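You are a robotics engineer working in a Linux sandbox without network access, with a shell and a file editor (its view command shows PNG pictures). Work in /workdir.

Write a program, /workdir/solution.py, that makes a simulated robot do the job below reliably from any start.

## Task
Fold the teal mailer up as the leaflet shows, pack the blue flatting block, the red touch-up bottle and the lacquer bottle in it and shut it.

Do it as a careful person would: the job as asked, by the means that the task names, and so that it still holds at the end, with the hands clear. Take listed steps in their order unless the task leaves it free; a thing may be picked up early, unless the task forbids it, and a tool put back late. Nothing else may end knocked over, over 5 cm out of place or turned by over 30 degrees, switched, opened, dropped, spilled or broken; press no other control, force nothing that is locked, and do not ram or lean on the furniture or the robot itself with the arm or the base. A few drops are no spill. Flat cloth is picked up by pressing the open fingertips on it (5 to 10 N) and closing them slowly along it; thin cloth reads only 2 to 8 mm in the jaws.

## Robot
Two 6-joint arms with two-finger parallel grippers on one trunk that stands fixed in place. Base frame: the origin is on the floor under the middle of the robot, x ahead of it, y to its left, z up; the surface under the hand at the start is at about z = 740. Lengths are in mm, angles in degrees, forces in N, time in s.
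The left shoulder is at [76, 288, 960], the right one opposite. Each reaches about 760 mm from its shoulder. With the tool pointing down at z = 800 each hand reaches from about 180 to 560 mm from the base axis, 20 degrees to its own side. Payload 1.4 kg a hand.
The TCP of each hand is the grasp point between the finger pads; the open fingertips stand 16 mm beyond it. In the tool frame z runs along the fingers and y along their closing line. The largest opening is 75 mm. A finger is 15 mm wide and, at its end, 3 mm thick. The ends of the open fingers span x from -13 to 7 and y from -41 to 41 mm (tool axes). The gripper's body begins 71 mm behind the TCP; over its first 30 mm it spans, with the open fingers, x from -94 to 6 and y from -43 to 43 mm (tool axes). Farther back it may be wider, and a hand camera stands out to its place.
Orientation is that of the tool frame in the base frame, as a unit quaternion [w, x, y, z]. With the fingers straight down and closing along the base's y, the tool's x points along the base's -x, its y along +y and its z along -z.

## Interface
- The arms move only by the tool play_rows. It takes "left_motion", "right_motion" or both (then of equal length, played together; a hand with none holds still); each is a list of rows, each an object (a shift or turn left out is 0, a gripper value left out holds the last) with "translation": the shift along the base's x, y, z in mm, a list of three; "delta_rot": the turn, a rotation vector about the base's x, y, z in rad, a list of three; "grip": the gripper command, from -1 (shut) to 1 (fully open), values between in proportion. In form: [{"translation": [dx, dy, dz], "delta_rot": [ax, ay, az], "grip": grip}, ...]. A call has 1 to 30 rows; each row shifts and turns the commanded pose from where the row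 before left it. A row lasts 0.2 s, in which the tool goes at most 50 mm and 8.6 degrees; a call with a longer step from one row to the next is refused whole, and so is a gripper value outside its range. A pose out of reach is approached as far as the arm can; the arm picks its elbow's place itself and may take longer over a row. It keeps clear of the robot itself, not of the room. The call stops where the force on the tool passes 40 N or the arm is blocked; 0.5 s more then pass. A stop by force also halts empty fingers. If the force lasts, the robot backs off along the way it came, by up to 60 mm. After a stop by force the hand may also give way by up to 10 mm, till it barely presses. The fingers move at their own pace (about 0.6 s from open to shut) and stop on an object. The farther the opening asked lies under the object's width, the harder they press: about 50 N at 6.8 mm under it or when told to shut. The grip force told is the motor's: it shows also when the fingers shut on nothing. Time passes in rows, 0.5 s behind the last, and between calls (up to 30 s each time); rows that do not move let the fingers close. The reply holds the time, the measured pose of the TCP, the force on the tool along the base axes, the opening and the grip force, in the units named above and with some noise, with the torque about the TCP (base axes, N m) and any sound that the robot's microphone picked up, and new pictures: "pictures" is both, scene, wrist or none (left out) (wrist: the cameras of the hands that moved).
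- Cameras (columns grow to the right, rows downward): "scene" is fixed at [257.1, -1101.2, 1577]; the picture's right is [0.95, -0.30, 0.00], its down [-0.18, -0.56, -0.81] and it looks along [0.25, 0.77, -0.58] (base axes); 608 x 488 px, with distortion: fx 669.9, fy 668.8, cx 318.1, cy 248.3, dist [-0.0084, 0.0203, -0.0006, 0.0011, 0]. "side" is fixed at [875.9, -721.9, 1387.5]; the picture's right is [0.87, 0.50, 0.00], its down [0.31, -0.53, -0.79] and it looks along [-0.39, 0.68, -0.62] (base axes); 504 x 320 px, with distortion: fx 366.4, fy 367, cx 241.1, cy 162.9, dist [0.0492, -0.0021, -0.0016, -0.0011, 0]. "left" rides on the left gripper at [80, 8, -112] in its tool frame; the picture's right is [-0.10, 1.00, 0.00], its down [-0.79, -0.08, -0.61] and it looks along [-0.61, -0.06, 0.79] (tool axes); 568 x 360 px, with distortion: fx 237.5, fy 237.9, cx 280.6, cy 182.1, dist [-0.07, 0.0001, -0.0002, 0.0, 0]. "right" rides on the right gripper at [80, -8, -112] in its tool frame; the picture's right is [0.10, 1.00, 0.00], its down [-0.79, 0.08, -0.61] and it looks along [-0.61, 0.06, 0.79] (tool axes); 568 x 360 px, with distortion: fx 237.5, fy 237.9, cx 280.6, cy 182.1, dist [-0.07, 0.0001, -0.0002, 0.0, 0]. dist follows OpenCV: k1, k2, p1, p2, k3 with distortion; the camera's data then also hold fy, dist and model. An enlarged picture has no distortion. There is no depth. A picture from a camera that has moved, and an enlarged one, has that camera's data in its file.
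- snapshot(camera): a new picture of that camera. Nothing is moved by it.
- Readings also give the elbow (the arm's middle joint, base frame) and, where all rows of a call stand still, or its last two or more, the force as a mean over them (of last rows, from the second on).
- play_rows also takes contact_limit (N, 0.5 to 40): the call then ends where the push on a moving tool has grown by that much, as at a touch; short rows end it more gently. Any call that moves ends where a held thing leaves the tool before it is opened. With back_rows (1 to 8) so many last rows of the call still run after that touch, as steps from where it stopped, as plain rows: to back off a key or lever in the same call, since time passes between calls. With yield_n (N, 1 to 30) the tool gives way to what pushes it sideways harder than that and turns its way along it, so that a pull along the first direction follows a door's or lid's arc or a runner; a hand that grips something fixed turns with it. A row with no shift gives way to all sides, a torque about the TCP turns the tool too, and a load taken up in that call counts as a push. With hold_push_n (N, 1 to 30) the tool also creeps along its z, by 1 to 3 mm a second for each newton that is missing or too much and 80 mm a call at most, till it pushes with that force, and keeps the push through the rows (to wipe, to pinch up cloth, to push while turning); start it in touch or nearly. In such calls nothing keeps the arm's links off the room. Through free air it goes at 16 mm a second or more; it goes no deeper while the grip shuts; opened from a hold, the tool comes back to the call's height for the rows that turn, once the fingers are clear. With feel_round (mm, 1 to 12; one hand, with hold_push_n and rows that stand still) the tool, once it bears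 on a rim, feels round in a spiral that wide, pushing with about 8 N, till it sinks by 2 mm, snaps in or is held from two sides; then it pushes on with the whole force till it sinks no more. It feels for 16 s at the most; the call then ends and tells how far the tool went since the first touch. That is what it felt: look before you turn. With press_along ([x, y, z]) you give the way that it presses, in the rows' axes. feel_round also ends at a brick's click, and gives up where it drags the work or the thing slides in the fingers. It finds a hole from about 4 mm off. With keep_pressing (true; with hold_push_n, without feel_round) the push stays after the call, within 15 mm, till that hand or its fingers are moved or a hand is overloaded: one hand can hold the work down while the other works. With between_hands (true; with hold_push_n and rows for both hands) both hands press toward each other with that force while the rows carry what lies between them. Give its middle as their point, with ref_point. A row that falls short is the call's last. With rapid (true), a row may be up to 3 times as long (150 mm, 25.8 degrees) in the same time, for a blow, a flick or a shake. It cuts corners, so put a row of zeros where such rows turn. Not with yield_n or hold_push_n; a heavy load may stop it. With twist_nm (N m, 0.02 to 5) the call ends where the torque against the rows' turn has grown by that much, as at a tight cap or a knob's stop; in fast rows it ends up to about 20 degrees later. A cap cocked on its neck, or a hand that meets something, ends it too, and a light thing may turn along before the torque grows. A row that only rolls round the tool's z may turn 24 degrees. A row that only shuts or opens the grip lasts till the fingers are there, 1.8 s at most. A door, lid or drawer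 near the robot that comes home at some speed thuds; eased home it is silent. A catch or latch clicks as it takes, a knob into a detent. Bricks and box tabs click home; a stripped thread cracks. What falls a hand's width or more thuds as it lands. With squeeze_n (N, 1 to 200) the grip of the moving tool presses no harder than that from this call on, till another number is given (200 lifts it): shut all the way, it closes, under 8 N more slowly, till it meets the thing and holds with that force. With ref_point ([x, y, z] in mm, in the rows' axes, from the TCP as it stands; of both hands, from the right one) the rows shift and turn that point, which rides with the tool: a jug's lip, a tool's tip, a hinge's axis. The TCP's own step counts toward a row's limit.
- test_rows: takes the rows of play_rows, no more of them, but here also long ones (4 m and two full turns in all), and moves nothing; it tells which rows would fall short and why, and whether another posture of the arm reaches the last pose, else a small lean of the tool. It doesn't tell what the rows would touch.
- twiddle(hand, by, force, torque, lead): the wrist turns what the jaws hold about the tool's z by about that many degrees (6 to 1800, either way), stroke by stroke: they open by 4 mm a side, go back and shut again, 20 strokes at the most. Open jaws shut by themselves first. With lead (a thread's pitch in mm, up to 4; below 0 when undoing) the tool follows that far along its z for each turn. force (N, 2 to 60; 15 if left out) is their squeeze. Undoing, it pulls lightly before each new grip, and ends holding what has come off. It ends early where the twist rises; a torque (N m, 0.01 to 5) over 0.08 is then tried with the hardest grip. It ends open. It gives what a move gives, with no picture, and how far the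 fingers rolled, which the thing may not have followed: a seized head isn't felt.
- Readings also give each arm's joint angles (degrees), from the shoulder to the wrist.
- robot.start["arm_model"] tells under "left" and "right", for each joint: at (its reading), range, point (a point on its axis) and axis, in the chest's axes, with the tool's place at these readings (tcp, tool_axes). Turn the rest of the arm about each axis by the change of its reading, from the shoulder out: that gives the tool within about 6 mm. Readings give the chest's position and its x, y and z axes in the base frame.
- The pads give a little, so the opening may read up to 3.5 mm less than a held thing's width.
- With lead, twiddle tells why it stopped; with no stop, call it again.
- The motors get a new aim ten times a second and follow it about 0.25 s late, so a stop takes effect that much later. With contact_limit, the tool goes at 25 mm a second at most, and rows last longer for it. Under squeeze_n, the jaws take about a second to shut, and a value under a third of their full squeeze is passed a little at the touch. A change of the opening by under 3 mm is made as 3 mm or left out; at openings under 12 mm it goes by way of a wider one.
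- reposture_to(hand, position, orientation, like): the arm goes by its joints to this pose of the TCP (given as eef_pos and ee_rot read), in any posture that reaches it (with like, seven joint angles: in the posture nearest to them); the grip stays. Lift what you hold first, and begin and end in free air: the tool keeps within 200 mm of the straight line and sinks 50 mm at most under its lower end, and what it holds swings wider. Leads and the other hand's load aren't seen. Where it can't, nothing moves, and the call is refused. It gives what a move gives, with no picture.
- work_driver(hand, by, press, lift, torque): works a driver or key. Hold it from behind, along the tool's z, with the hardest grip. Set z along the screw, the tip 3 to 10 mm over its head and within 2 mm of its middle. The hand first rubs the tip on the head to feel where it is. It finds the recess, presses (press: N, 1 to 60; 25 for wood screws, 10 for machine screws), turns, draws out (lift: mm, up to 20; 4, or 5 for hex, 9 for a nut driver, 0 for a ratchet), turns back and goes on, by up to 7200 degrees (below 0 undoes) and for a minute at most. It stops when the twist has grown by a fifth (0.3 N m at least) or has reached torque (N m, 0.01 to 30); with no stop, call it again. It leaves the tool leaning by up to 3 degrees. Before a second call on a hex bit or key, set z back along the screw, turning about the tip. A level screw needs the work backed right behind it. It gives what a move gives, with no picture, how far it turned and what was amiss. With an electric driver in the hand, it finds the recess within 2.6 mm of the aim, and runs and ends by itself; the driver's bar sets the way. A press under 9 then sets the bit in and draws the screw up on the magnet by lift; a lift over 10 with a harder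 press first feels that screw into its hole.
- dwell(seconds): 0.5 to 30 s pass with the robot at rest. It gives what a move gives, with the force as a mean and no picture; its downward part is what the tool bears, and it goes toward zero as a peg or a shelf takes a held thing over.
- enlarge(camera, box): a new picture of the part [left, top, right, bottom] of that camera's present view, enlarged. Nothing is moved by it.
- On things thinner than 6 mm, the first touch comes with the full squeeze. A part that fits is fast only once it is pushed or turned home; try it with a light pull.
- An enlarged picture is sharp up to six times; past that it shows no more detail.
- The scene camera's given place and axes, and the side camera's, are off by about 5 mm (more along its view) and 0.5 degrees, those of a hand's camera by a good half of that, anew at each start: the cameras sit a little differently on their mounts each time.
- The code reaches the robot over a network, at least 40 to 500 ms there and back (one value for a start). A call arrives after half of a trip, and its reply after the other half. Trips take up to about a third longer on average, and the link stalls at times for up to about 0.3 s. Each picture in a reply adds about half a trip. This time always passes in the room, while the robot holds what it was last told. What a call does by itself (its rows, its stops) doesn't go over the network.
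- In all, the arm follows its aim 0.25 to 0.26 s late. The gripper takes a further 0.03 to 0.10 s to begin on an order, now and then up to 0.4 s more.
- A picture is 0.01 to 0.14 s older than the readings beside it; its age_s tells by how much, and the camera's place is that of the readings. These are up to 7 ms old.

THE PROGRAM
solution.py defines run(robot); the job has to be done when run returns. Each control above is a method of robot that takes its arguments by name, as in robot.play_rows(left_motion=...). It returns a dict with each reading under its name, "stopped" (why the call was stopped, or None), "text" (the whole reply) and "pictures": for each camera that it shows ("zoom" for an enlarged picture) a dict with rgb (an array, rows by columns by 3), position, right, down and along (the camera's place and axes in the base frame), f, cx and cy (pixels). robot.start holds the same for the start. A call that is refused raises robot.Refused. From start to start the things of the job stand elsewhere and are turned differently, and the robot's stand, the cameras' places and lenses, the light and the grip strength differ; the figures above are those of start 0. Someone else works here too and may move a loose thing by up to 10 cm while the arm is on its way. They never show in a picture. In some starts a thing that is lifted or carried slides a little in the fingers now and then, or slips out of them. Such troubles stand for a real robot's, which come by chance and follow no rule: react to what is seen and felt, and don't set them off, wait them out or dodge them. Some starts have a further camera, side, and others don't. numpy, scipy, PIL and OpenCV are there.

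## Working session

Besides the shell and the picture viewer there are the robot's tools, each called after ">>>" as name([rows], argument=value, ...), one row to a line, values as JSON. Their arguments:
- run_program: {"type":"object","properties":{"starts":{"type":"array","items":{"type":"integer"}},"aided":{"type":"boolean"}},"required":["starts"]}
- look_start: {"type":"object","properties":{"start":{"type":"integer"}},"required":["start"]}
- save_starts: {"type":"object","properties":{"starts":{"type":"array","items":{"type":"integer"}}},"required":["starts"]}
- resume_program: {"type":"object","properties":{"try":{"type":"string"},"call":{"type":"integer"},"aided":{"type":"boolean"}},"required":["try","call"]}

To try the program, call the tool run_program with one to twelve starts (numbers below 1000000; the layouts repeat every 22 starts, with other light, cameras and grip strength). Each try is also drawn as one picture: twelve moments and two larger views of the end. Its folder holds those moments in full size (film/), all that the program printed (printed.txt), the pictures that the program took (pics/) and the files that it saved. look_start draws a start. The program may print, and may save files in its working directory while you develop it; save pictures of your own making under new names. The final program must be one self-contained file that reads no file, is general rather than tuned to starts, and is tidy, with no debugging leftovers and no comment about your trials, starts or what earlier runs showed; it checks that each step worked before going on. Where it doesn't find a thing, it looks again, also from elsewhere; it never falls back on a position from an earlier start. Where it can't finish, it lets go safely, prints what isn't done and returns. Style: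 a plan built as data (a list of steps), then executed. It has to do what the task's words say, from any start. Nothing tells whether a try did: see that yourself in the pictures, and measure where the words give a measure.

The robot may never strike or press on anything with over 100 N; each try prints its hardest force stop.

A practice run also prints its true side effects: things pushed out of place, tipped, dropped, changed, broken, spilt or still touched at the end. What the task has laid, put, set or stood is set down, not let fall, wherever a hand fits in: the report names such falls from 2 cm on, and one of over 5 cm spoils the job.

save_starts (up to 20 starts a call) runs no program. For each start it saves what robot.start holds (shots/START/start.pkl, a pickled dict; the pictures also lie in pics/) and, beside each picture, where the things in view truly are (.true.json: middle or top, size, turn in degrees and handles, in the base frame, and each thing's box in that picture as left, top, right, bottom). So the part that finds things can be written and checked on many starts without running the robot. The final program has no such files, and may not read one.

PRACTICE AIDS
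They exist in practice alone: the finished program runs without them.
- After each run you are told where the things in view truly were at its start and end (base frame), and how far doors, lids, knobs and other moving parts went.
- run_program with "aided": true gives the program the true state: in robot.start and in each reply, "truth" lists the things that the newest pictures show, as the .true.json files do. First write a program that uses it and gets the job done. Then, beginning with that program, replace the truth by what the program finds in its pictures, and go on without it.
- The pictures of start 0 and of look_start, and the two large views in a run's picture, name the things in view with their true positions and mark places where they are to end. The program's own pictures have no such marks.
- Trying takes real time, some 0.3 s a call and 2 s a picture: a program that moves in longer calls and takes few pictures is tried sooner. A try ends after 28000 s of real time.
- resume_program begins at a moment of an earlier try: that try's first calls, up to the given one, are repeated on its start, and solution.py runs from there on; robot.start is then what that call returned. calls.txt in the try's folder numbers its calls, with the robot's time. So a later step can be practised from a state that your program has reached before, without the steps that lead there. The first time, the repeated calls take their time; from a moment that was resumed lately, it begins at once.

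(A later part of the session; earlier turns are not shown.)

```bash
cd /workdir && cat src/e_rig.py src/f_steps.py
```

```text
# ---------------------------------------------------------------- moving and looking

class Rig:
    """The robot, moved in true poses."""

    def __init__(self, robot):
        self.robot = robot
        self.arms = {hand: Arm(hand, robot.start) for hand in HANDS}
        self.known = Estimate(self.arms)
        self.fixed = {name: View(name, picture) for name, picture in robot.start["pictures"].items() if name not in HANDS}
        self.things = make_things()
        self.edge = None
        self.holder = None
        self.stopped = None
        self.clicks = 0

    @property
    def mailer(self):
        return self.known.mailer

    def take(self, reply):
        self.clicks += sum(line.count("click") for line in reply["text"].split("\n") if line.startswith("heard"))
        for arm in self.arms.values():
            if arm.name + "_eef_pos" in reply:
                arm.read(reply)
        return reply

    def line(self, hand, poses, step=35.0, swing=7.0):
        """Poses a row apart, on straight lines from the hand's present aim through the given ones."""
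        (p, R), path = self.arms[hand].aim, []
        for p_next, R_next in poses:
            change = rotvec(R_next @ R.T)
            n = int(np.ceil(max(np.linalg.norm(p_next - p) / step, np.degrees(np.linalg.norm(change)) / swing, 0.5)))
            path += [(p + (p_next - p) * t, rot(change * t) @ R) for t in np.arange(1, n + 1) / n]
            p, R = p_next, R_next
        return path

    def play(self, paths, gaps=None, pushes=None, **options):
        """Run paths {hand: poses}, together. False if it was cut short.

        gaps {hand: opening, or one for each pose}; pushes {hand: force to build up on the way and then keep}.
        """
        n = max(len(path) for path in paths.values())
        rows = {}
        for hand, path in paths.items():
            arm, gap = self.arms[hand], (gaps or {}).get(hand)
            push = (pushes or {}).get(hand)
            push = arm.push if push is None else push
            p, R = arm.command
            rows[hand] = []
            for i in range(n):
                k = (i * len(path)) // n
                p_next, R_next = arm.command_for(*path[k], arm.push + (push - arm.push) * (i + 1) / n)
                shift, change = p_next - p, rotvec(R_next @ R.T)
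                shift *= min(1, 48 / (np.linalg.norm(shift) + 1e-9))
                change *= min(1, 0.147 / (np.linalg.norm(change) + 1e-9))
                row = {"translation": shift.tolist(), "delta_rot": change.tolist()}
                if gap is not None:
                    row["grip"] = float(np.clip((gap if np.isscalar(gap) else gap[k]) / 37.5 - 1, -1, 1))
                rows[hand].append(row)
                p, R = p + shift, rot(change) @ R
            arm.command, arm.aim, arm.push = (p, R), path[-1], push
        for first in range(0, n, 30):
            try:
                reply = self.take(self.robot.play_rows(**{h + "_motion": r[first:first + 30] for h, r in rows.items()}, **options))
                self.stopped = reply["stopped"] or ("out of reach" if "out of reach" in reply["text"] else None)
            except self.robot.Refused as refusal:
                self.stopped = str(refusal)
            if self.stopped:
                for hand in paths:
                    self.arms[hand].resync()
                return False
        return True

    def move(self, hand, *poses, gap=None, push=None, step=35.0, swing=7.0, **options):
        return self.play({hand: self.line(hand, poses, step, swing)}, {hand: gap}, {hand: push}, **options)

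    def bear(self, hand, push, rows=5):
        return self.play({hand: [self.arms[hand].aim] * rows}, pushes={hand: push})

    def recover(self, hand):
        """After a stop the robot's command isn't known exactly: set it anew, in free air."""
        arm = self.arms[hand]
        if getattr(arm, "unsure", False):
            p, R = arm.command_for(*arm.aim)
            self.take(self.robot.reposture_to(hand=hand, position=p.tolist(), like=np.insert(arm.q, 2, 0).tolist(),
                                              orientation=np.roll(Rotation.from_matrix(R).as_quat(), 1).tolist()))
            arm.command, arm.unsure = (p, R), False

    def shift(self, hand, by, **options):
        p, R = self.arms[hand].aim
        return self.move(hand, (p + by, R), **options)

    def grip(self, hand, gap, **options):
        return self.play({hand: [self.arms[hand].aim] * 2}, {hand: gap}, **options)

    def wait(self, seconds):
        self.take(self.robot.dwell(seconds=seconds))

    def picture(self, name, around=None, half=300.0):
        if name in HANDS:
            arm = self.arms[name]
            for _ in range(4):
                before = arm.read_p
                reply = self.take(self.robot.snapshot(camera=name))
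                if np.linalg.norm(arm.read_p - before) < 0.6:
                    break
                note("  unsteady", np.linalg.norm(arm.read_p - before))
            return self.known.place(View(name, reply["pictures"][name], arm))
        if around is None:
            return self.known.place(View(name, self.take(self.robot.snapshot(camera=name))["pictures"][name]))
        camera = self.known.place(self.fixed[name])
        size = camera.size / 2 * min(1, 2 * half * camera.f[0] / np.linalg.norm(around - camera.p) / camera.size[0])
        middle = np.clip(camera.project(around), size, camera.size - size)
        box = [int(round(value)) for value in np.r_[middle - size, middle + size]]
        return self.known.place(View(name, self.take(self.robot.enlarge(camera=name, box=box))["pictures"]["zoom"]))

    def look(self, *cameras, tries=0):
        """Fit the mailer to new pictures. The arms' errors may change with it, and their aims are kept true."""
        before = {hand: arm.drift(arm.aim_q, arm.error) for hand, arm in self.arms.items()}
        views = [self.picture(name, self.mailer.at(0, 30, 40)) for name in cameras]
        self.shares = self.known.fit_any(views, tries)
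        for hand, arm in self.arms.items():
            (R0, t0), (R1, t1), (p, R) = before[hand], arm.drift(arm.aim_q, arm.error), arm.aim
            arm.aim = (R1 @ R0.T @ (p - t0) + t1, R1 @ R0.T @ R)
        return views


# ---------------------------------------------------------------- steps
AHEAD = vec(1, 0, 0)
TOWARD_ROBOT = -AHEAD
NO_PUSH = np.zeros(3)
OVERHANG = 36


def rest_pose(hand):
    return vec(290, 330 * OUTWARD[hand], 960), tool(-UP, vec(0, 1, 0), TOWARD_ROBOT)


def reaching(arm, point, tilt, roll=0):
    """Fingers leaning away from the arm's base, the camera on the near side unless rolled."""
    out = unit([*(point - arm.base)[:2], 0])
    return tool(leaning(out, tilt), np.cross(UP, out), -out - UP) @ turn(UP, roll * OUTWARD[arm.name])


def steepest(arm, point, roll=0):
    """Fingertips at a point, leaning no more than the reach asks for."""
    for tilt in range(0, 61, 4):
        pose = tip_at(point, reaching(arm, point, tilt, roll))
        if arm.inverse(*pose)[1] > 12:
            return pose
    raise Trouble(f"the {arm.name} hand cannot reach {point.round()}")


def watching(arm, target, distance, tilt, roll):
    """A pose from which the hand's camera looks at a target."""
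    R = reaching(arm, target, tilt, roll)
    return target - R @ (vec(80, 0, -112) + distance * vec(-0.61, 0, 0.79)), R


def rest(rig, *hands):
    hands = hands or HANDS
    paths = {}
    for hand in hands:
        p, R = rig.arms[hand].aim
        paths[hand] = rig.line(hand, [(vec(p[0], p[1], max(p[2], 880)), R), rest_pose(hand)])
    rig.play(paths)
    for hand in hands:
        rig.recover(hand)


def find_blank(rig):
    """Look from the resting place, and from others if the blank is not seen well enough from there."""
    rest(rig)
    for x, y in [(None, None)] + LOOKOUTS:
        views = [rig.picture(hand) if x is None else look_out(rig, hand, x, max(y, 200)) for hand in HANDS]
        m, share = match_blank(views + [rig.picture("scene")])
        note("blank", m.state[[0, 1, 5]], share, truth_of("teal mailer"))
        if share > 0.65:
            rig.known.suppose({"x": (m["x"], 15), "y": (m["y"], 15), "z": (TABLE, 0), "yaw": (m["yaw"], 3)})
            rig.look("scene", tries=40)
            return
    raise Trouble("the blank is nowhere to be seen")


def calibrate(rig):
    """Look at the flat blank from several sides, which tells how the arms' readings are off."""
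    first = rig.edge is None
    rig.known.doubt_cameras()
    moved(rig, 10)
    for hand in HANDS:
        arm, count, shares = rig.arms[hand], 0, []
        rest(rig, OTHER[hand])
        for tilt, roll in ((0, 0), (20, 0), (15, 70), (35, 60), (15, -60)):
            for distance in (260, 320, 380, 440):
                p, R = watching(arm, rig.mailer.at(0, 40), distance, tilt, roll)
                if p[2] > TABLE + 85 and arm.inverse(p, R)[1] > 8:
                    rig.move(hand, (p, R), gap=75)
                    if first and count < 3:
                        rig.known.fit_fingertips(rig.picture(hand))
                    rig.look(hand, tries=80 if first and count < 3 else 0)
                    shares.append(rig.shares[0])
                    count += 1
                    break
        note(hand, shares, rig.mailer.state[[0, 1, 5]], truth_of("teal mailer"))
    rig.known.trust_cameras()
    rest(rig)


def find_bench_edge(rig, hand="left"):
    R = tool(-UP, AHEAD, vec(0, OUTWARD[hand], 0))
    xs, ys = np.arange(178, 390.0), np.arange(-150, 150.0, 3)
    rig.edge = 330.0
    for _ in range(2):
        rig.move(hand, (vec(rig.edge + 30, 90 * OUTWARD[hand], 900), R))
        view = rig.picture(hand)
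        pixels = view.project(np.dstack([*np.meshgrid(xs, ys), np.full((len(ys), len(xs)), TABLE)]))
        colour, usable = view.sample(view.image, pixels), view.shows(pixels) & (view.sample(view.teal, pixels) < 0.04)
        change = np.linalg.norm(np.log(colour[:, 6:] + 15) - np.log(colour[:, :-6] + 15), axis=2)
        change = np.minimum(change, 0.6) * usable[:, 6:] * usable[:, :-6]
        profile = np.convolve(change.mean(0), np.ones(5) / 5, "same")
        rig.edge = float(xs[3 + profile.argmax()])
        note("edge", rig.edge, profile.max(), np.median(profile))
    rest(rig, hand)


def fingertip_at(arm, point):
    """Shut fingertips at a point, leaning no more than the reach asks for."""
    tilt = np.clip((np.linalg.norm((point - arm.base)[:2]) - 450) / 4, 0, 48)
    return tip_at(point, reaching(arm, point, tilt), CORNER)


def settle(rig, hand, goal, axes=(1, 1, 1), offset=TIP, within=2.0, tries=3, step=8):
    """The soft arm stops short: ask for more till a point of the hand is at its goal."""
    for _ in range(tries):
        miss = (goal - rig.arms[hand].tip(offset)) * axes
        if np.linalg.norm(miss) < within:
            break
        rig.shift(hand, miss * min(1, 20 / np.linalg.norm(miss)), step=step)


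def trace(rig, hand, legs, most=28.0, **options):
    """Go through legs of (pose, gap) rows. What the fingertips lag by after one leg is made up for in the next."""
    arm, extra = rig.arms[hand], np.zeros(3)
    for leg in legs:
        rig.play({hand: [(p + extra, R) for (p, R), _ in leg]}, {hand: [gap for _, gap in leg]}, **options)
        p, R = leg[-1][0]
        lag = p + R @ TIP - arm.tip()
        extra = limited(extra + 0.8 * lag, most)
        note("lag", lag @ rig.mailer.R, arm.gap), peek(rig, "scene")


def sweep(rig, hand, against, facing, angles, force, most=25.0):
    """Push a panel round its crease, asking for more wherever the fingertips lag behind the arc."""
    arm, extra = rig.arms[hand], np.zeros(3)
    for angle in angles:
        p, R = against(angle)
        for _ in range(3):
            rig.move(hand, (p + extra, R), step=6, push=force * facing(angle))
            lag = p + R @ TIP - arm.tip()
            extra = np.clip(limited(extra + 0.7 * lag, most), vec(-most, -most, -6), most)
            if np.linalg.norm(lag) < (3 if angle == angles[-1] else 7):
                break


def press_on(rig, hand, point, R, force=12, gap=0, hover=60):
    rig.move(hand, tip_at(point + hover * UP, R), gap=gap)
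    rig.recover(hand)
    rig.move(hand, tip_at(point + 10 * UP, R), step=20)
    rig.move(hand, tip_at(point, R), step=4)
    rig.bear(hand, -force * UP, 6)


def lift_off(rig, hand, height=80):
    p, R = rig.arms[hand].pose()
    rig.move(hand, (p + 3 * UP, R), (p + 8 * UP, R), push=NO_PUSH)
    rig.shift(hand, (height - 8) * UP)


BALANCE = 55j
HULL = np.array([s * u + 1j * v for s in (-1, 1) for u, v in ((82, -114), (126, -100), (220, -44), (220, 44), (129, 182), (60, 262))])
PUSHES = [(s * u + 1j * v, s * du + 1j * dv) for s in (-1, 1) for u, v, du, dv in (
    (45, -114, 0, 1), (126.5, -80, -1, 0), (190, -45, 0, 1), (219.5, 22, -1, 0), (219.5, -22, -1, 0), (190, 45, 0, -1),
    (129.5, 168, -1, 0), (105, 191, -0.34, -0.94), (69.4, 232, -1, 0), (25, 267, 0, -1))]


def spin(degrees):
    return np.exp(1j * np.radians(degrees))


def off_the_blank(u, v):
    """How far points lie outside the flat blank."""
    return np.minimum.reduce([np.maximum(np.abs(u) - half, np.abs(v - middle) - depth)
                              for half, middle, depth in ((220, 0, 50), (130, 44, 158), (70, 238, 29))])


def pushed(rig, middle, yaw, steps=26):
    """What pushing on an edge would do to the flat blank, 10 mm a step. Places on the bench are complex numbers here.

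    For each push and step: where the fingertip is, the blank's middle and yaw, and the hand that can do it.
    """
    lever = np.repeat([point - BALANCE for point, _ in PUSHES], 3)
    normal = np.repeat([way for _, way in PUSHES], 3)
    way = 10 * normal * np.tile(spin(vec(-20, 0, 20)), len(PUSHES))
    rate = np.degrees((np.conj(lever) * way).imag / (135 ** 2 + np.abs(lever) ** 2))
    yaws = yaw + rate[:, None] * np.arange(steps + 1)
    contact = middle + spin(yaw) * lever[:, None] + np.cumsum(spin(yaws) * way[:, None], 1) - spin(yaw) * way[:, None]
    finger = contact - 6 * spin(yaws) * normal[:, None]
    finger[:, 0] -= 18 * spin(yaw) * normal
    middles = contact - spin(yaws) * lever[:, None]
    far = np.array([np.maximum.accumulate(np.abs(finger - complex(*rig.arms[hand].base[:2])), 1) for hand in HANDS])
    hull = middles[..., None] + spin(yaws)[..., None] * (HULL - BALANCE)
    outside = np.maximum.reduce([170 - hull.real, hull.real - rig.edge - 460, np.abs(hull.imag) - 300]).max(2).clip(0)
    worse = np.maximum.accumulate((outside - outside[:, :1]).clip(0), 1)
    possible = (far.min(0) < 620) & (np.minimum.accumulate(finger.real, 1) > rig.edge + 18)
    for thing in rig.things:
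        place = complex(*thing.p[:2])
        local = (place - middles) / spin(yaws) + BALANCE
        pushed_along = (20 + thing.size[0] / 2 - off_the_blank(local.real, local.imag)).clip(0)
        worse += np.maximum.accumulate((pushed_along - pushed_along[:, :1]).clip(0), 1)
        possible &= np.minimum.accumulate(np.abs(finger - place), 1) > 60
    effort = np.where(possible, 2 * worse + 0.4 * np.arange(steps + 1) + 0.1 * (far.min(0) - 500).clip(0), np.inf)
    return finger, middles, yaws, far.argmin(0), effort


def turn_blank(rig):
    """Push the flat blank round till its front faces the robot, a little way in from the edge of the bench."""
    goal = rig.edge + 114 + 55 + 35

    def miss(middle, yaw):
        return 2.5 * np.abs(wrap(yaw + 90)) + np.abs(middle - goal)

    for _ in range(12):
        m = rig.mailer
        middle = complex(*m.at(0, BALANCE.imag)[:2])
        if abs(wrap(m["yaw"] + 90)) < 14 and -25 < (middle - goal).real < 70 and abs(middle.imag) < 50:
            return
        finger, middles, yaws, hands, effort = pushed(rig, middle, m["yaw"])
        now = miss(middles, yaws) + effort
        choices = []
        for push in np.argsort(now[:, 2:].min(1))[:30]:
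            for n in {2 + now[push, 2:].argmin(), 8, 16}:
                after = pushed(rig, middles[push, n], yaws[push, n])
                then = (miss(*after[1:3]) + after[4]).min() + effort[push, n]
                choices.append((then + 0.4 * now[push, n], push, n))
        _, push, n = min(choices)
        hand = HANDS[hands[push, n]]
        arm, path = rig.arms[hand], [vec(z.real, z.imag, TABLE) for z in finger[push, :n + 1]]
        origin = middles[push, n] - spin(yaws[push, n]) * BALANCE
        note("stroke", hand, m.local(path[0]), path[0], path[-1], vec(origin.real, origin.imag, wrap(yaws[push, n])))
        rest(rig, OTHER[hand])
        touch_down(rig, {hand: path[0]})
        rig.move(hand, *[fingertip_at(arm, point - 4 * UP) for point in path[1:]], step=15)
        lift_off(rig, hand, 150)
        for key, value, spread in (("x", origin.real, 8 + n), ("y", origin.imag, 8 + n), ("yaw", yaws[push, n], 3 + n / 2)):
            rig.known.expect(key, value, spread)
        rig.look("left", "right", "scene", tries=60)
    raise Trouble("the blank would not turn to face the robot")


def touch_down(rig, points):
    for height, step in ((60, 35), (10, 20), (-4, 4)):
        rig.play({hand: rig.line(hand, [fingertip_at(rig.arms[hand], point + height * UP)], step)
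                  for hand, point in points.items()}, dict.fromkeys(points, 0))


def overhang_front(rig):
    """Both hands push on the side walls' far edges till the front wall stands out over the edge of the bench."""
    for _ in range(3):
        m = rig.mailer
        overhang = rig.edge - m.at(-45, -114)[0]
        note("overhang", overhang, m.state[[0, 1, 5]])
        if abs(overhang - OVERHANG) < 9 and abs(wrap(m["yaw"] + 90)) < 4:
            return
        starts = {hand: m.at(-185 * OUTWARD[hand], 45 + 24) for hand in HANDS}
        ends = {hand: vec(rig.edge - OVERHANG + 4 + 114 + 45, m["y"] + 185 * OUTWARD[hand], TABLE) for hand in HANDS}
        touch_down(rig, starts)
        level = max(min(point[0] for point in starts.values()), ends["left"][0])
        for x in (level, ends["left"][0]):
            rig.play({h: rig.line(h, [fingertip_at(rig.arms[h], vec(x + 2, ends[h][1], TABLE - 4))], 8) for h in HANDS})
        for hand in HANDS:
            settle(rig, hand, ends[hand], (1, 0, 0), vec(8, 0, 16), within=1.5)
        rig.play({h: rig.line(h, [(rig.arms[h].pose()[0] + by, rig.arms[h].aim[1]) for by in (vec(8, 0, 6), vec(-60, 0, 140))]) for h in HANDS})
        for key, value, spread in (("x", rig.edge - OVERHANG + 114, 6), ("y", m["y"], 15), ("yaw", -90, 3)):
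            rig.known.expect(key, value, spread)
        rig.look("left", "right", "scene", tries=30)
    raise Trouble("the blank would not slide to the edge of the bench")


def lower_tip(R, gap):
    """The inner corner of the lower fingertip, in the tool's axes."""
    return vec(0, -np.sign(R[2, 1]) * gap / 2, 16)
```

```bash
cd /workdir && cat src/g_walls.py src/h_sides.py src/i_lid.py
```

```text
PINCH_U, PINCH_HEIGHT, PINCH_LEAN = -50, 27, 30


def pinch(rig, hand, closing=(), what="card"):
    """Shut the fingers, on the way through some poses, and check that they hold one thickness of card."""
    arm = rig.arms[hand]
    rig.play({hand: rig.line(hand, closing, 6) + [closing[-1] if closing else arm.aim] * 4}, {hand: 0})
    note("pinch", arm.gap)
    if not 1 < arm.gap < 5:
        raise Trouble(f"the {hand} hand missed the {what}")


def draw_back(rig, hand, by=60):
    rig.shift(hand, -by * rig.arms[hand].aim[1][:, 2], step=15)


def lift_blank(rig):
    """Pressing on the overhang tips the blank up, so that the right hand gets a finger under the end of a side wall."""
    m, left = rig.mailer, rig.arms["left"]
    spot = m.at(-45, -105, CARD)
    R = tool(leaning(TOWARD_ROBOT, np.clip((228 - spot[0]) / 1.8, 0, 33)), m.v, -m.u)
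    side = tool(leaning(-m.u, 62), UP, -m.v)

    def under(u, gap, height=7):
        return tip_at(m.at(u, 12, height), side, lower_tip(side, gap))

    rig.move("right", under(250, 44, 70), under(240, 44, 15), gap=44)
    press_on(rig, "left", vec(rig.edge + 14, spot[1], spot[2]), R, 5)
    level = left.tip()[2]
    rig.move("left", tip_at(vec(rig.edge + 14, spot[1], level + 14), R), tip_at(vec(*spot[:2], level + 14), R), push=NO_PUSH, step=12)
    settle(rig, "left", spot, (1, 1, 0))
    rig.shift("left", -14 * UP, step=4)
    settle(rig, "left", vec(0, 0, level - 0.3 * (rig.edge - left.tip()[0])), (0, 0, 1), within=1.2, tries=5, step=3)
    note("seesaw", level, left.tip(), rig.edge, left.force)
    rig.move("right", under(236, 44), step=5)
    settle(rig, "right", m.at(236, 12, 7), offset=lower_tip(side, 44))
    rig.move("right", under(195, 44), step=8)
    pinch(rig, "right", [under(195, 3, 10)], "side wall")
    rig.shift("left", -14 * R[:, 2], step=5)
    draw_back(rig, "left", 110)
    rest(rig, "left")
    to = Mailer.lying(min(425, rig.edge + 182), 0, -95)
    pitch = turn(-to.u, 18)
    R = to.R @ m.R.T @ side
    rig.move("right", tip_at(to.at(190, 12, 22), R), tip_at(to.at(190, 12, 40), pitch @ R), step=15, swing=4)
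    rig.known.suppose({"x": (to["x"], 8), "y": (0, 8), "z": (TABLE + 22, 8), "tilt x": (-15 * to.u[0], 4), "tilt y": (15, 4), "yaw": (to["yaw"], 4),
                       "back": (8, 4), "lid": (7, 4), "right outer": (8, 5), "right top": (10, 5), "right inner": (10, 5),
                       "left outer": (0, 4), "front": (0, 2)})
    rig.move("left", watching(left, to.at(-20, -40, 30), 300, 20, 60))
    rig.look("left", "scene", tries=40)


def wall_pose(m, crease, wall):
    """The pose that pinches the front wall, given a point on its crease and its angle from the bench."""
    level = unit([*m.v[:2], 0])
    up = unit(np.cross(np.cross(m.u, -level * cos(wall) + UP * sin(wall)), m.u))
    return tip_at(crease + PINCH_HEIGHT * up, tool(-up * cos(PINCH_LEAN) + m.u * sin(PINCH_LEAN), np.cross(up, m.u), -m.u))


def take_front(rig):
    m = rig.mailer
    tip = m.on("front", PINCH_U, -49 - PINCH_HEIGHT)
    R = wall_pose(m, tip, 47)[1]
    rig.move("left", tip_at(tip - 60 * R[:, 2] + 40 * UP, R), tip_at(tip - 60 * R[:, 2], R), gap=64)
    rig.move("left", tip_at(tip, R), step=12)
    pinch(rig, "left", what="front wall")
    rig.grip("right", 40)
    draw_back(rig, "right", 28)
    rig.move("right", tip_at(m.on("right inner", 245, 12) + 110 * UP, tool(leaning(-m.u, 35), m.v + UP, -m.u)))


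def swung(m, floor, wall, lift=0):
    """The pose that holds the front wall, with the floor raised about the back crease. Both angles from the bench."""
    return wall_pose(m, m.at(PINCH_U, 49 - 98 * cos(floor), CARD / 2 + 98 * sin(floor) + lift), wall)


def work_place(rig):
    return Mailer.lying(max(400, rig.edge + 82), 0, -90)


def fold_back(rig):
    """Crease the back wall: it stays on the bench while the floor is swung over it by the front wall."""
    m, arm = Mailer.lying(342, -5, -77), rig.arms["left"]
    rig.move("left", swung(m, 22, 55), step=15, swing=4)
    press_on(rig, "right", m.at(50, 180, CARD), tool(leaning(-m.u + 0.2 * m.v, 35), m.v, -m.u), 14)
    for floor, wall in ((40, 58), (65, 72), (90, 88), (120, 104)):
        along = -m.v * cos(floor) + UP * sin(floor)
        rig.move("left", swung(m, floor, wall), step=9, swing=5, push=3 * np.cross(along, m.u) - 2.5 * along)
    rig.move("left", swung(m, 100, 92, 2), swung(m, 80, 78, 2), swung(m, 65, 66, 2), step=12, push=NO_PUSH)
    lift_off(rig, "right", 20)
    rig.shift("right", 110 * m.u + 15 * m.v + 110 * UP)
    rest(rig, "right")
    m = work_place(rig)
    rig.move("left", swung(m, 45, 50, 18), swung(m, 15, 45, 8), swung(m, 0, 55), swung(m, 0, 104), step=15)
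    rig.move("left", swung(m, 0, 54), step=15)
    rig.grip("left", 24)
    draw_back(rig, "left", 70)
    rig.known.suppose({key: (0, 0) for key in Mailer.KEYS})
    rig.known.suppose({"x": (m["x"], 8), "y": (m["y"], 8), "z": (TABLE, 0), "yaw": (-90, 3), "front": (48, 8), "back": (55, 8), "lid": (0, 4)})
    survey(rig)


def survey(rig, *hands, tries=30):
    """Draw the hands back to where their cameras see the whole mailer, and look."""
    hands = hands or HANDS
    poses = {hand: watching(rig.arms[hand], rig.mailer.at(-30 * OUTWARD[hand], 0, 45), 330, 5, 15) for hand in hands}
    rig.play({hand: rig.line(hand, [pose]) for hand, pose in poses.items()})
    for hand in hands:
        rig.recover(hand)
    rig.look(*hands, "scene", tries=tries)
    if max(rig.shares) < 0.2:
        raise Trouble("the mailer is not where it should be")


def check(rig, crease, least, most):
    if not least < rig.mailer[crease] < most:
        raise Trouble(f"the {crease} stands at {rig.mailer[crease]:.0f} degrees")


def moved(rig, by=5, **creases):
    """The mailer may have slid, and these creases are thought to rest at (angle, spread)."""
    rig.known.loosen(["x", "y"], by)
    rig.known.loosen(["yaw"], by / 2)
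    rig.known.suppose({key.replace("_", " "): guess for key, guess in creases.items()})


def fold_front(rig):
    """Push the front wall well past upright, so that it springs back to about upright."""
    m = rig.mailer

    def along(angle):
        return UP * sin(angle) - m.v * cos(angle)

    def against(angle, radius=47):
        point = m.at(-5, -49, CARD / 2) + radius * along(angle) - 4 * along(angle + 90)
        return tip_at(point, tool(leaning(m.v + 0.3 * m.u, np.interp(angle, (70, 148), (35, 50))), m.v, -m.u))

    first = m["front"]
    start = against(first - 27, 62)
    press_on(rig, "right", m.at(50, 24, CARD), tool(leaning(-m.u, 40), m.v, m.u), 20, hover=90)
    rig.move("left", (start[0] + 70 * UP - 30 * m.u, start[1]), start, gap=0)
    rig.move("left", against(first - 5), step=8)
    sweep(rig, "left", against, lambda angle: along(angle + 90), np.linspace(first + 18, 146, 6), 4)
    note(m.local(rig.arms["left"].tip()), rig.arms["left"].force, m.local(rig.arms["right"].tip())), peek(rig, "scene")
    rig.wait(25)
    rig.move("left", against(135), against(110), against(80), against(55, 70), step=12, push=NO_PUSH)
    rig.shift("left", 90 * UP - 70 * m.u)
    lift_off(rig, "right", 100)
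    moved(rig, front=(82, 6), back=(None, 3))
    survey(rig)


def press_back(rig):
    """Draw the standing lid forward, so that the back wall is bent well past upright too."""
    m, arm = rig.mailer, rig.arms["right"]

    def behind(angle, radius, off=6):
        return steepest(arm, m.at(15, 49 + radius * cos(angle) + off * sin(angle), radius * sin(angle) - off * cos(angle)))

    press_on(rig, "left", m.at(-178, 10, CARD), tool(leaning(m.u, 40), m.v, -m.u), 12)
    rig.move("right", behind(100, 255), behind(80, 255), behind(m["back"], 250, 25), gap=0)
    rig.move("right", behind(m["back"], 185, 45), step=15)
    rig.move("right", behind(72, 185, 25), behind(90, 180), behind(105, 165), behind(120, 140), step=12)
    rig.move("right", behind(135, 115), behind(147, 100), step=6, push=-2.5 * UP)
    note(m.local(arm.tip()), m.local(behind(147, 100)[0] + behind(147, 100)[1] @ TIP), arm.force), peek(rig, "scene", "left")
    rig.wait(25)
    rig.move("right", behind(135, 115), behind(120, 140), behind(105, 165), behind(90, 185), behind(78, 190, 35), step=10, push=NO_PUSH)
    rig.move("right", behind(78, 250, 25))
    lift_off(rig, "left", 100)
    moved(rig, 3, back=(82, 6), lid=(3, 4))
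    rig.move("right", behind(115, 260))
    survey(rig)


def hold_pose(m, hand, lean=30):
    """The pose that pinches the upright front wall, from the hand's own side."""
    inward = m.u * OUTWARD[hand]
    up = m.R[:, 2]
    return tip_at(m.at(-40 * OUTWARD[hand], -49, 29), tool(-up * cos(lean) + inward * sin(lean), m.v, -inward))


def hold_front(rig, hand):
    """Pinch the front wall and bear down on it. A box that has strayed is drawn back to its place."""
    if rig.holder == hand:
        return
    let_go(rig)
    m, place = rig.mailer, work_place(rig)
    p, R = hold_pose(m, hand)
    out = -m.v * 35 * cos(m["front"])
    rig.move(hand, (p + out + 75 * UP, R), gap=40, squeeze_n=200)
    rig.move(hand, (p + out, R), step=12)
    settle(rig, hand, p + out, offset=np.zeros(3))
    pinch(rig, hand, [(p, R)], "front wall")
    rig.holder = hand
    strayed = np.linalg.norm(m.p - place.p) > 30 or abs(wrap(m["yaw"] - place["yaw"])) > 11
    if strayed:
        rig.move(hand, hold_pose(place, hand), step=6, swing=2)
        rig.known.suppose({key: (place[key], 5) for key in ("x", "y", "yaw")})
    rig.bear(hand, -10 * UP)
    moved(rig, 3, front=(90, 2))
    if strayed:
        survey(rig, OTHER[hand])


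def let_go(rig):
    hand, rig.holder = rig.holder, None
    if hand:
        rig.bear(hand, NO_PUSH, 3)
        rig.grip(hand, 36)
        rig.shift(hand, 75 * UP, step=15)
        moved(rig, 2, front=(None, 4))
        survey(rig)


def fold_ear(rig, hand, wall):
    m, name, s, t = rig.mailer, f"{hand} {wall} ear", -OUTWARD[hand], 1 if wall == "back" else -1
    hinge, arm = m.at(82.4 * s, t * (49 + 20 * cos(m[wall])), 15), rig.arms[hand]

    def along(angle):
        return s * m.u * cos(angle) - t * m.v * sin(angle)

    def against(angle, radius=33, off=4):
        R = tool(leaning(-s * m.u + m.v * (wall == "back") * angle / 450, 40), m.v, UP) @ turn(UP, -22 * s)
        return tip_at(hinge + radius * along(angle) - off * along(angle + 90), R)

    p, R = against(0, 33, 24)
    rig.move(hand, (p + 70 * s * m.u + 110 * UP - 90 * m.v * (wall == "back"), R), (p + 60 * s * m.u + 15 * UP, R), gap=0)
    rig.move(hand, (p, R), step=15)
    settle(rig, hand, p, offset=np.zeros(3), within=3)
    sweep(rig, hand, against, lambda angle: along(angle + 90), np.linspace(25, 145, 6), 2, 16)
    note(m.local(arm.tip()), m.local(against(145)[0] + against(145)[1] @ TIP), m.local(rig.arms[OTHER[hand]].tip())), peek(rig, hand)
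    rig.wait(15)
    rig.move(hand, against(120), against(90), against(55, 36), step=10, push=NO_PUSH)
    rig.shift(hand, 60 * s * m.u + 60 * UP)
    moved(rig, 3, **{name: (80, 10), wall: (None, 4)})
    survey(rig, hand)
def right_back(rig, hand):
    """Nudge the back wall upright by the lid's wing."""
    m, out = rig.mailer, -OUTWARD[hand] * rig.mailer.u
    R = tool(leaning(-out + 0.2 * m.v, 50), m.v, UP) @ turn(UP, 30 * OUTWARD[hand])

    def at(u, v):
        return tip_at(m.at(0, v, 118) + u * out, R)

    rig.move(hand, at(175, 0), at(165, 105), at(112, 105), gap=0)
    rig.move(hand, at(112, 36), step=10)
    rig.move(hand, at(112, 75), step=6)
    rig.move(hand, at(175, 75), at(215, 0))
    moved(rig, 1, back=(85, 4))


def close_side(rig, hand):
    """Raise the outer wall, then roll the inner wall down over the ears till its tab is in the floor."""
    m, arm, holder = rig.mailer, rig.arms[hand], OTHER[hand]
    inward = OUTWARD[hand] * m.u
    foot = m.at(0, -8) - 87.2 * inward

    def upper_tip(across, height, lean, gap):
        R = turn(np.cross(inward, UP), lean) @ tool(leaning(m.v, 28), m.u, -m.v)
        return tip_at(foot + across * inward + height * UP, R, CORNER + vec(0, np.sign(R[:, 1] @ inward) * gap / 2, 0))

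    level = rig.arms[holder].aim
    roll, pivot = turn(np.cross(UP, inward), 7), m.p + 86 * inward
    rig.move(hand, upper_tip(-165, 90, 45, 0), upper_tip(-155, 25, 56, 0), gap=0)
    rig.move(holder, (pivot + roll @ (level[0] - pivot), roll @ level[1]), push=NO_PUSH, step=4, swing=2)
    rig.move(hand, upper_tip(-150, 9, 56, 0), step=6)
    settle(rig, hand, foot - 150 * inward + 9 * UP, offset=CORNER, within=3)
    rig.move(hand, upper_tip(-114, 9, 56, 0), upper_tip(-105, 32, 56, 0), step=8)
    rig.move(holder, level, push=-10 * UP, step=3, swing=2)
    rig.move(hand, *[upper_tip(-102 * cos(angle) - 3, 102 * sin(angle), 56, 0) for angle in range(30, 91, 15)], step=12)
    stages = [(-3, 100, 56, 0), (-3, 99, 56, 25), (-2, 98, 56, 50), (17, 96, 54, 50), (31, 86, 50, 49), (38, 70, 36, 46),
              (38, 53, 20, 40), (35, 36, 10, 36), (32, 12, -5, 36)]
    steps = np.vstack([np.linspace(a, b, 5)[1:] for a, b in zip(stages, stages[1:])])
    rig.play({hand: [upper_tip(*step) for step in steps]}, {hand: steps[:, 3]})
    note(m.local(arm.tip(CORNER)), arm.gap), peek(rig, holder)
    clicks = rig.clicks
    rig.play({hand: [upper_tip(across, 20, -7, across + 6) for across in (20, 15, 10, 10, 10)]}, {hand: 0}, squeeze_n=12)
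    for harder in (15, 20, 28, 40):
        if arm.gap > 14:
            rig.grip(hand, 0, squeeze_n=harder)
    note(m.local(arm.tip(CORNER)), arm.gap), peek(rig, holder)
    for squeeze in (10, 16, 22, 10, 16, 26):
        rig.grip(hand, 17)
        rig.move(hand, upper_tip(11, 30, -2, 17), step=8)
        rig.grip(hand, 0, squeeze_n=squeeze)
        height = arm.tip()[2]
        note("sq", squeeze, m.local(arm.tip(CORNER)), arm.gap, rig.robot.last[hand + "_grip_force"], arm.force)
        for push in range(8, 41, 8):
            rig.move(hand, upper_tip(8, 20, -2, 10), step=3, push=-push * UP)
            note("   ", push, m.local(arm.tip(CORNER)), arm.gap, arm.force)
            if rig.clicks > clicks or rig.stopped or arm.tip()[2] < height - 9:
                break
        peek(rig, holder)
        rig.bear(hand, NO_PUSH, 3)
        if rig.clicks > clicks:
            break
    slid = (arm.tip() - m.at(-82.4 * OUTWARD[hand], 0)) @ m.u * m.u
    rig.known.suppose({"x": (m["x"] + slid[0], 3), "y": (m["y"] + slid[1], 3)})
    rig.grip(hand, 30, squeeze_n=200)
    rig.shift(hand, 65 * UP - 10 * m.v, step=15)
    if rig.clicks == clicks:
        moved(rig, 3, **{f"{hand} {name}": (50, 10) for name in ("outer", "top", "inner")})
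        raise Trouble(f"the {hand} wall's tab would not click into the floor")
    moved(rig, 3, **{f"{hand} {name}": (90, 3) for name in ("outer", "top", "inner", "front ear", "back ear")}, back=(88, 2))
    survey(rig, hand)


def seat_side(rig, hand):
    """Press on top of a side wall, so that its tab goes right home."""
    m, arm = rig.mailer, rig.arms[hand]
    top, inward = m.at(-80 * OUTWARD[hand], -8, 68), OUTWARD[hand] * m.u
    R = tool(-UP, m.v, -inward)
    rig.move(hand, tip_at(top + 40 * UP, R), tip_at(top + 12 * UP, R), gap=30)
    settle(rig, hand, top + 10 * UP, within=1.5)
    rig.shift(hand, -10 * UP, step=4)
    rig.bear(hand, 3 * inward - 22 * UP, 12)
    note(m.local(arm.tip()), arm.force), peek(rig, OTHER[hand])
    rig.bear(hand, NO_PUSH)
    lift_off(rig, hand, 60)
    moved(rig, 3)
    survey(rig)
def stand_by(rig, hand):
    """Watch the box from the side, out of the other hand's way."""
    rig.move(hand, watching(rig.arms[hand], rig.mailer.at(-50 * OUTWARD[hand], 25, 70), 410, 15, 0))


def fold_wing(rig, hand, deepest=152):
    m, s, arm = rig.mailer, -OUTWARD[hand], rig.arms[hand]

    def along(angle):
        return s * m.u * cos(angle) - m.v * sin(angle)

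    def against(angle, radius=41, off=4):
        R = tool(leaning(-s * m.u + m.v * (0.1 + angle / 400), 50), m.v, UP) @ turn(UP, -25 * s)
        return tip_at(m.at(74.4 * s, 49, 116) + radius * along(angle) - off * along(angle + 90), R)

    p, R = against(0, 44, 26)
    rig.move(hand, (p + 80 * s * m.u + 20 * UP - 90 * m.v, R), (p + 60 * s * m.u, R), gap=0)
    rig.move(hand, (p, R), step=15)
    settle(rig, hand, p, offset=np.zeros(3), within=3)
    sweep(rig, hand, against, lambda angle: along(angle + 90), np.linspace(25, deepest, 6), 2, 16)
    note(m.local(arm.tip()), m.local(against(deepest)[0] + against(deepest)[1] @ TIP)), peek(rig, hand, "scene")
    rig.wait(15)
    rig.move(hand, against(130), against(95), against(55, 44), step=10, push=NO_PUSH)
    rig.shift(hand, 60 * s * m.u + 30 * UP - 30 * m.v)
    moved(rig, 3, **{f"{hand} wing": (88, 10)}, lid=(0, 5))
    survey(rig, hand)


def forward(m, angle):
    """The direction that is tipped so far from upright toward the box's front."""
    return UP * cos(angle) - m.v * sin(angle)


def along_lid(m, lid, radius=94.6):
    return m.at(-8, 49, 66.5) + radius * forward(m, lid)


def fold_tuck(rig):
    """Pinch the tuck flap and tip it forward, bearing down on the lid so that the box stays put."""
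    m, arm = rig.mailer, rig.arms["right"]

    def holding(angle, lid, radius=22):
        up = forward(m, angle)
        return tip_at(along_lid(m, lid) + radius * up, tool(-up * cos(23) - m.u * sin(23), np.cross(up, m.u), m.u))

    lid = m["lid"]
    stand_by(rig, "left")
    rig.move("right", holding(30, lid, 110), holding(8, lid, 75), gap=50)
    rig.move("right", holding(4, lid), step=12)
    settle(rig, "right", holding(4, lid)[0], offset=np.zeros(3), within=3)
    pinch(rig, "right", what="tuck flap")
    rig.move("right", holding(8, lid + 4), step=2, push=-5 * UP)
    rig.move("right", *[holding(angle, lid + 3) for angle in range(24, 85, 12)], step=8, swing=5)
    note(m.local(arm.tip()), arm.force), peek(rig, "scene")
    rig.wait(20)
    rig.move("right", holding(65, lid + 2), holding(48, lid), step=8, swing=6, push=NO_PUSH)
    rig.grip("right", 30)
    rig.move("right", holding(48, lid, 100), step=15)
    moved(rig, 5, tuck=(45, 8), lid=(0, 5))
    survey(rig, "right")


def spanning(m, tips):
    """The right hand's pose and opening that put its fingertips at two points."""
    closing = unit(tips[0] - tips[1])
    R = tool(np.cross(m.u, closing) * cos(25) - m.u * sin(25), closing, m.u)
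    return tip_at(tips.mean(0), R, CORNER), np.linalg.norm(tips[0] - tips[1])


def straddle(rig, stages):
    """Lower the open right hand to the first pair of fingertip places, then take it through the others."""
    m = rig.mailer
    (p, R), gap = spanning(m, stages[0])
    rig.move("right", (p + 42 * UP - 60 * m.v + 70 * m.u, R), (p + 42 * UP + 30 * m.u, R), (p + 30 * UP, R), gap=gap)
    settle(rig, "right", p + 22 * UP, offset=np.zeros(3))
    trace(rig, "right", [[spanning(m, tips) for tips in np.linspace(a, b, 5)[1:]]
                         for a, b in zip([stages[0] + 22 * UP, *stages], stages)])


BEHIND_BOX = [(-170, 0, 110, -0.1), (-150, 78, 60, -0.05), (-60, 78, 35, 0.05), (-10, 70, 28, 0.14)]


def behind_box(m, u, v, w, round_by):
    return tip_at(m.at(u, v, w), tool(leaning(m.u - round_by * m.v, 50), UP + 0.1 * m.v, -m.v), CORNER)


def back_up(rig):
    """Stand the left hand's fingertips behind the back wall, so that the box cannot slide away."""
    m = rig.mailer
    rig.move("left", *[behind_box(m, *place) for place in BEHIND_BOX], gap=0)
    settle(rig, "left", m.at(-10, 62, 28), offset=CORNER)
    rig.shift("left", -12 * m.v, step=3)
    note(m.local(rig.arms["left"].tip(CORNER)))
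    moved(rig, 3)
    rig.look("right", "scene")


def shut_lid(rig):
    """Straddle the tuck's crease, which bends the flap right in, and bring the lid down like that."""
    m = rig.mailer

    def on_tuck(lid, tuck, radius):
        return along_lid(m, lid) + radius * forward(m, lid + tuck) + 1.5 * forward(m, lid + tuck - 90)

    def on_lid(lid, radius=56):
        return along_lid(m, lid, radius) - 1.5 * forward(m, lid + 90)

    def level(near):
        return near, near + (53 - m.local(near)[1]) * m.v

    stages = [level(on_tuck(m["lid"] - 2, m["tuck"], 40)), level(on_tuck(2, 72, 42)), (on_tuck(8, 97, 45), on_lid(8, 84))]
    stages += [(on_tuck(lid, tuck, near), on_lid(lid, far)) for lid, tuck, near, far in (
        (22, 110, 46, 68), (37, 115, 46, 60), (50, 118, 46, 57), (60, 118, 40, 56), (70, 112, 28, 56))]
    stages += [(m.at(-8, v, w), on_lid(lid)) for lid, v, w in ((78, -56, 74), (85, -68, 72), (91, -72, 68))]
    straddle(rig, np.array(stages))
    rig.bear("right", -8 * UP)
    rig.wait(20)
    lift_off(rig, "right", 60)
    rig.move("left", *[behind_box(m, *place) for place in BEHIND_BOX[::-1]], step=15)
    moved(rig, 5, lid=(88, 6), tuck=(90, 3), left_wing=(90, 2), right_wing=(90, 2))
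    survey(rig)
    peek(rig, "scene")
```

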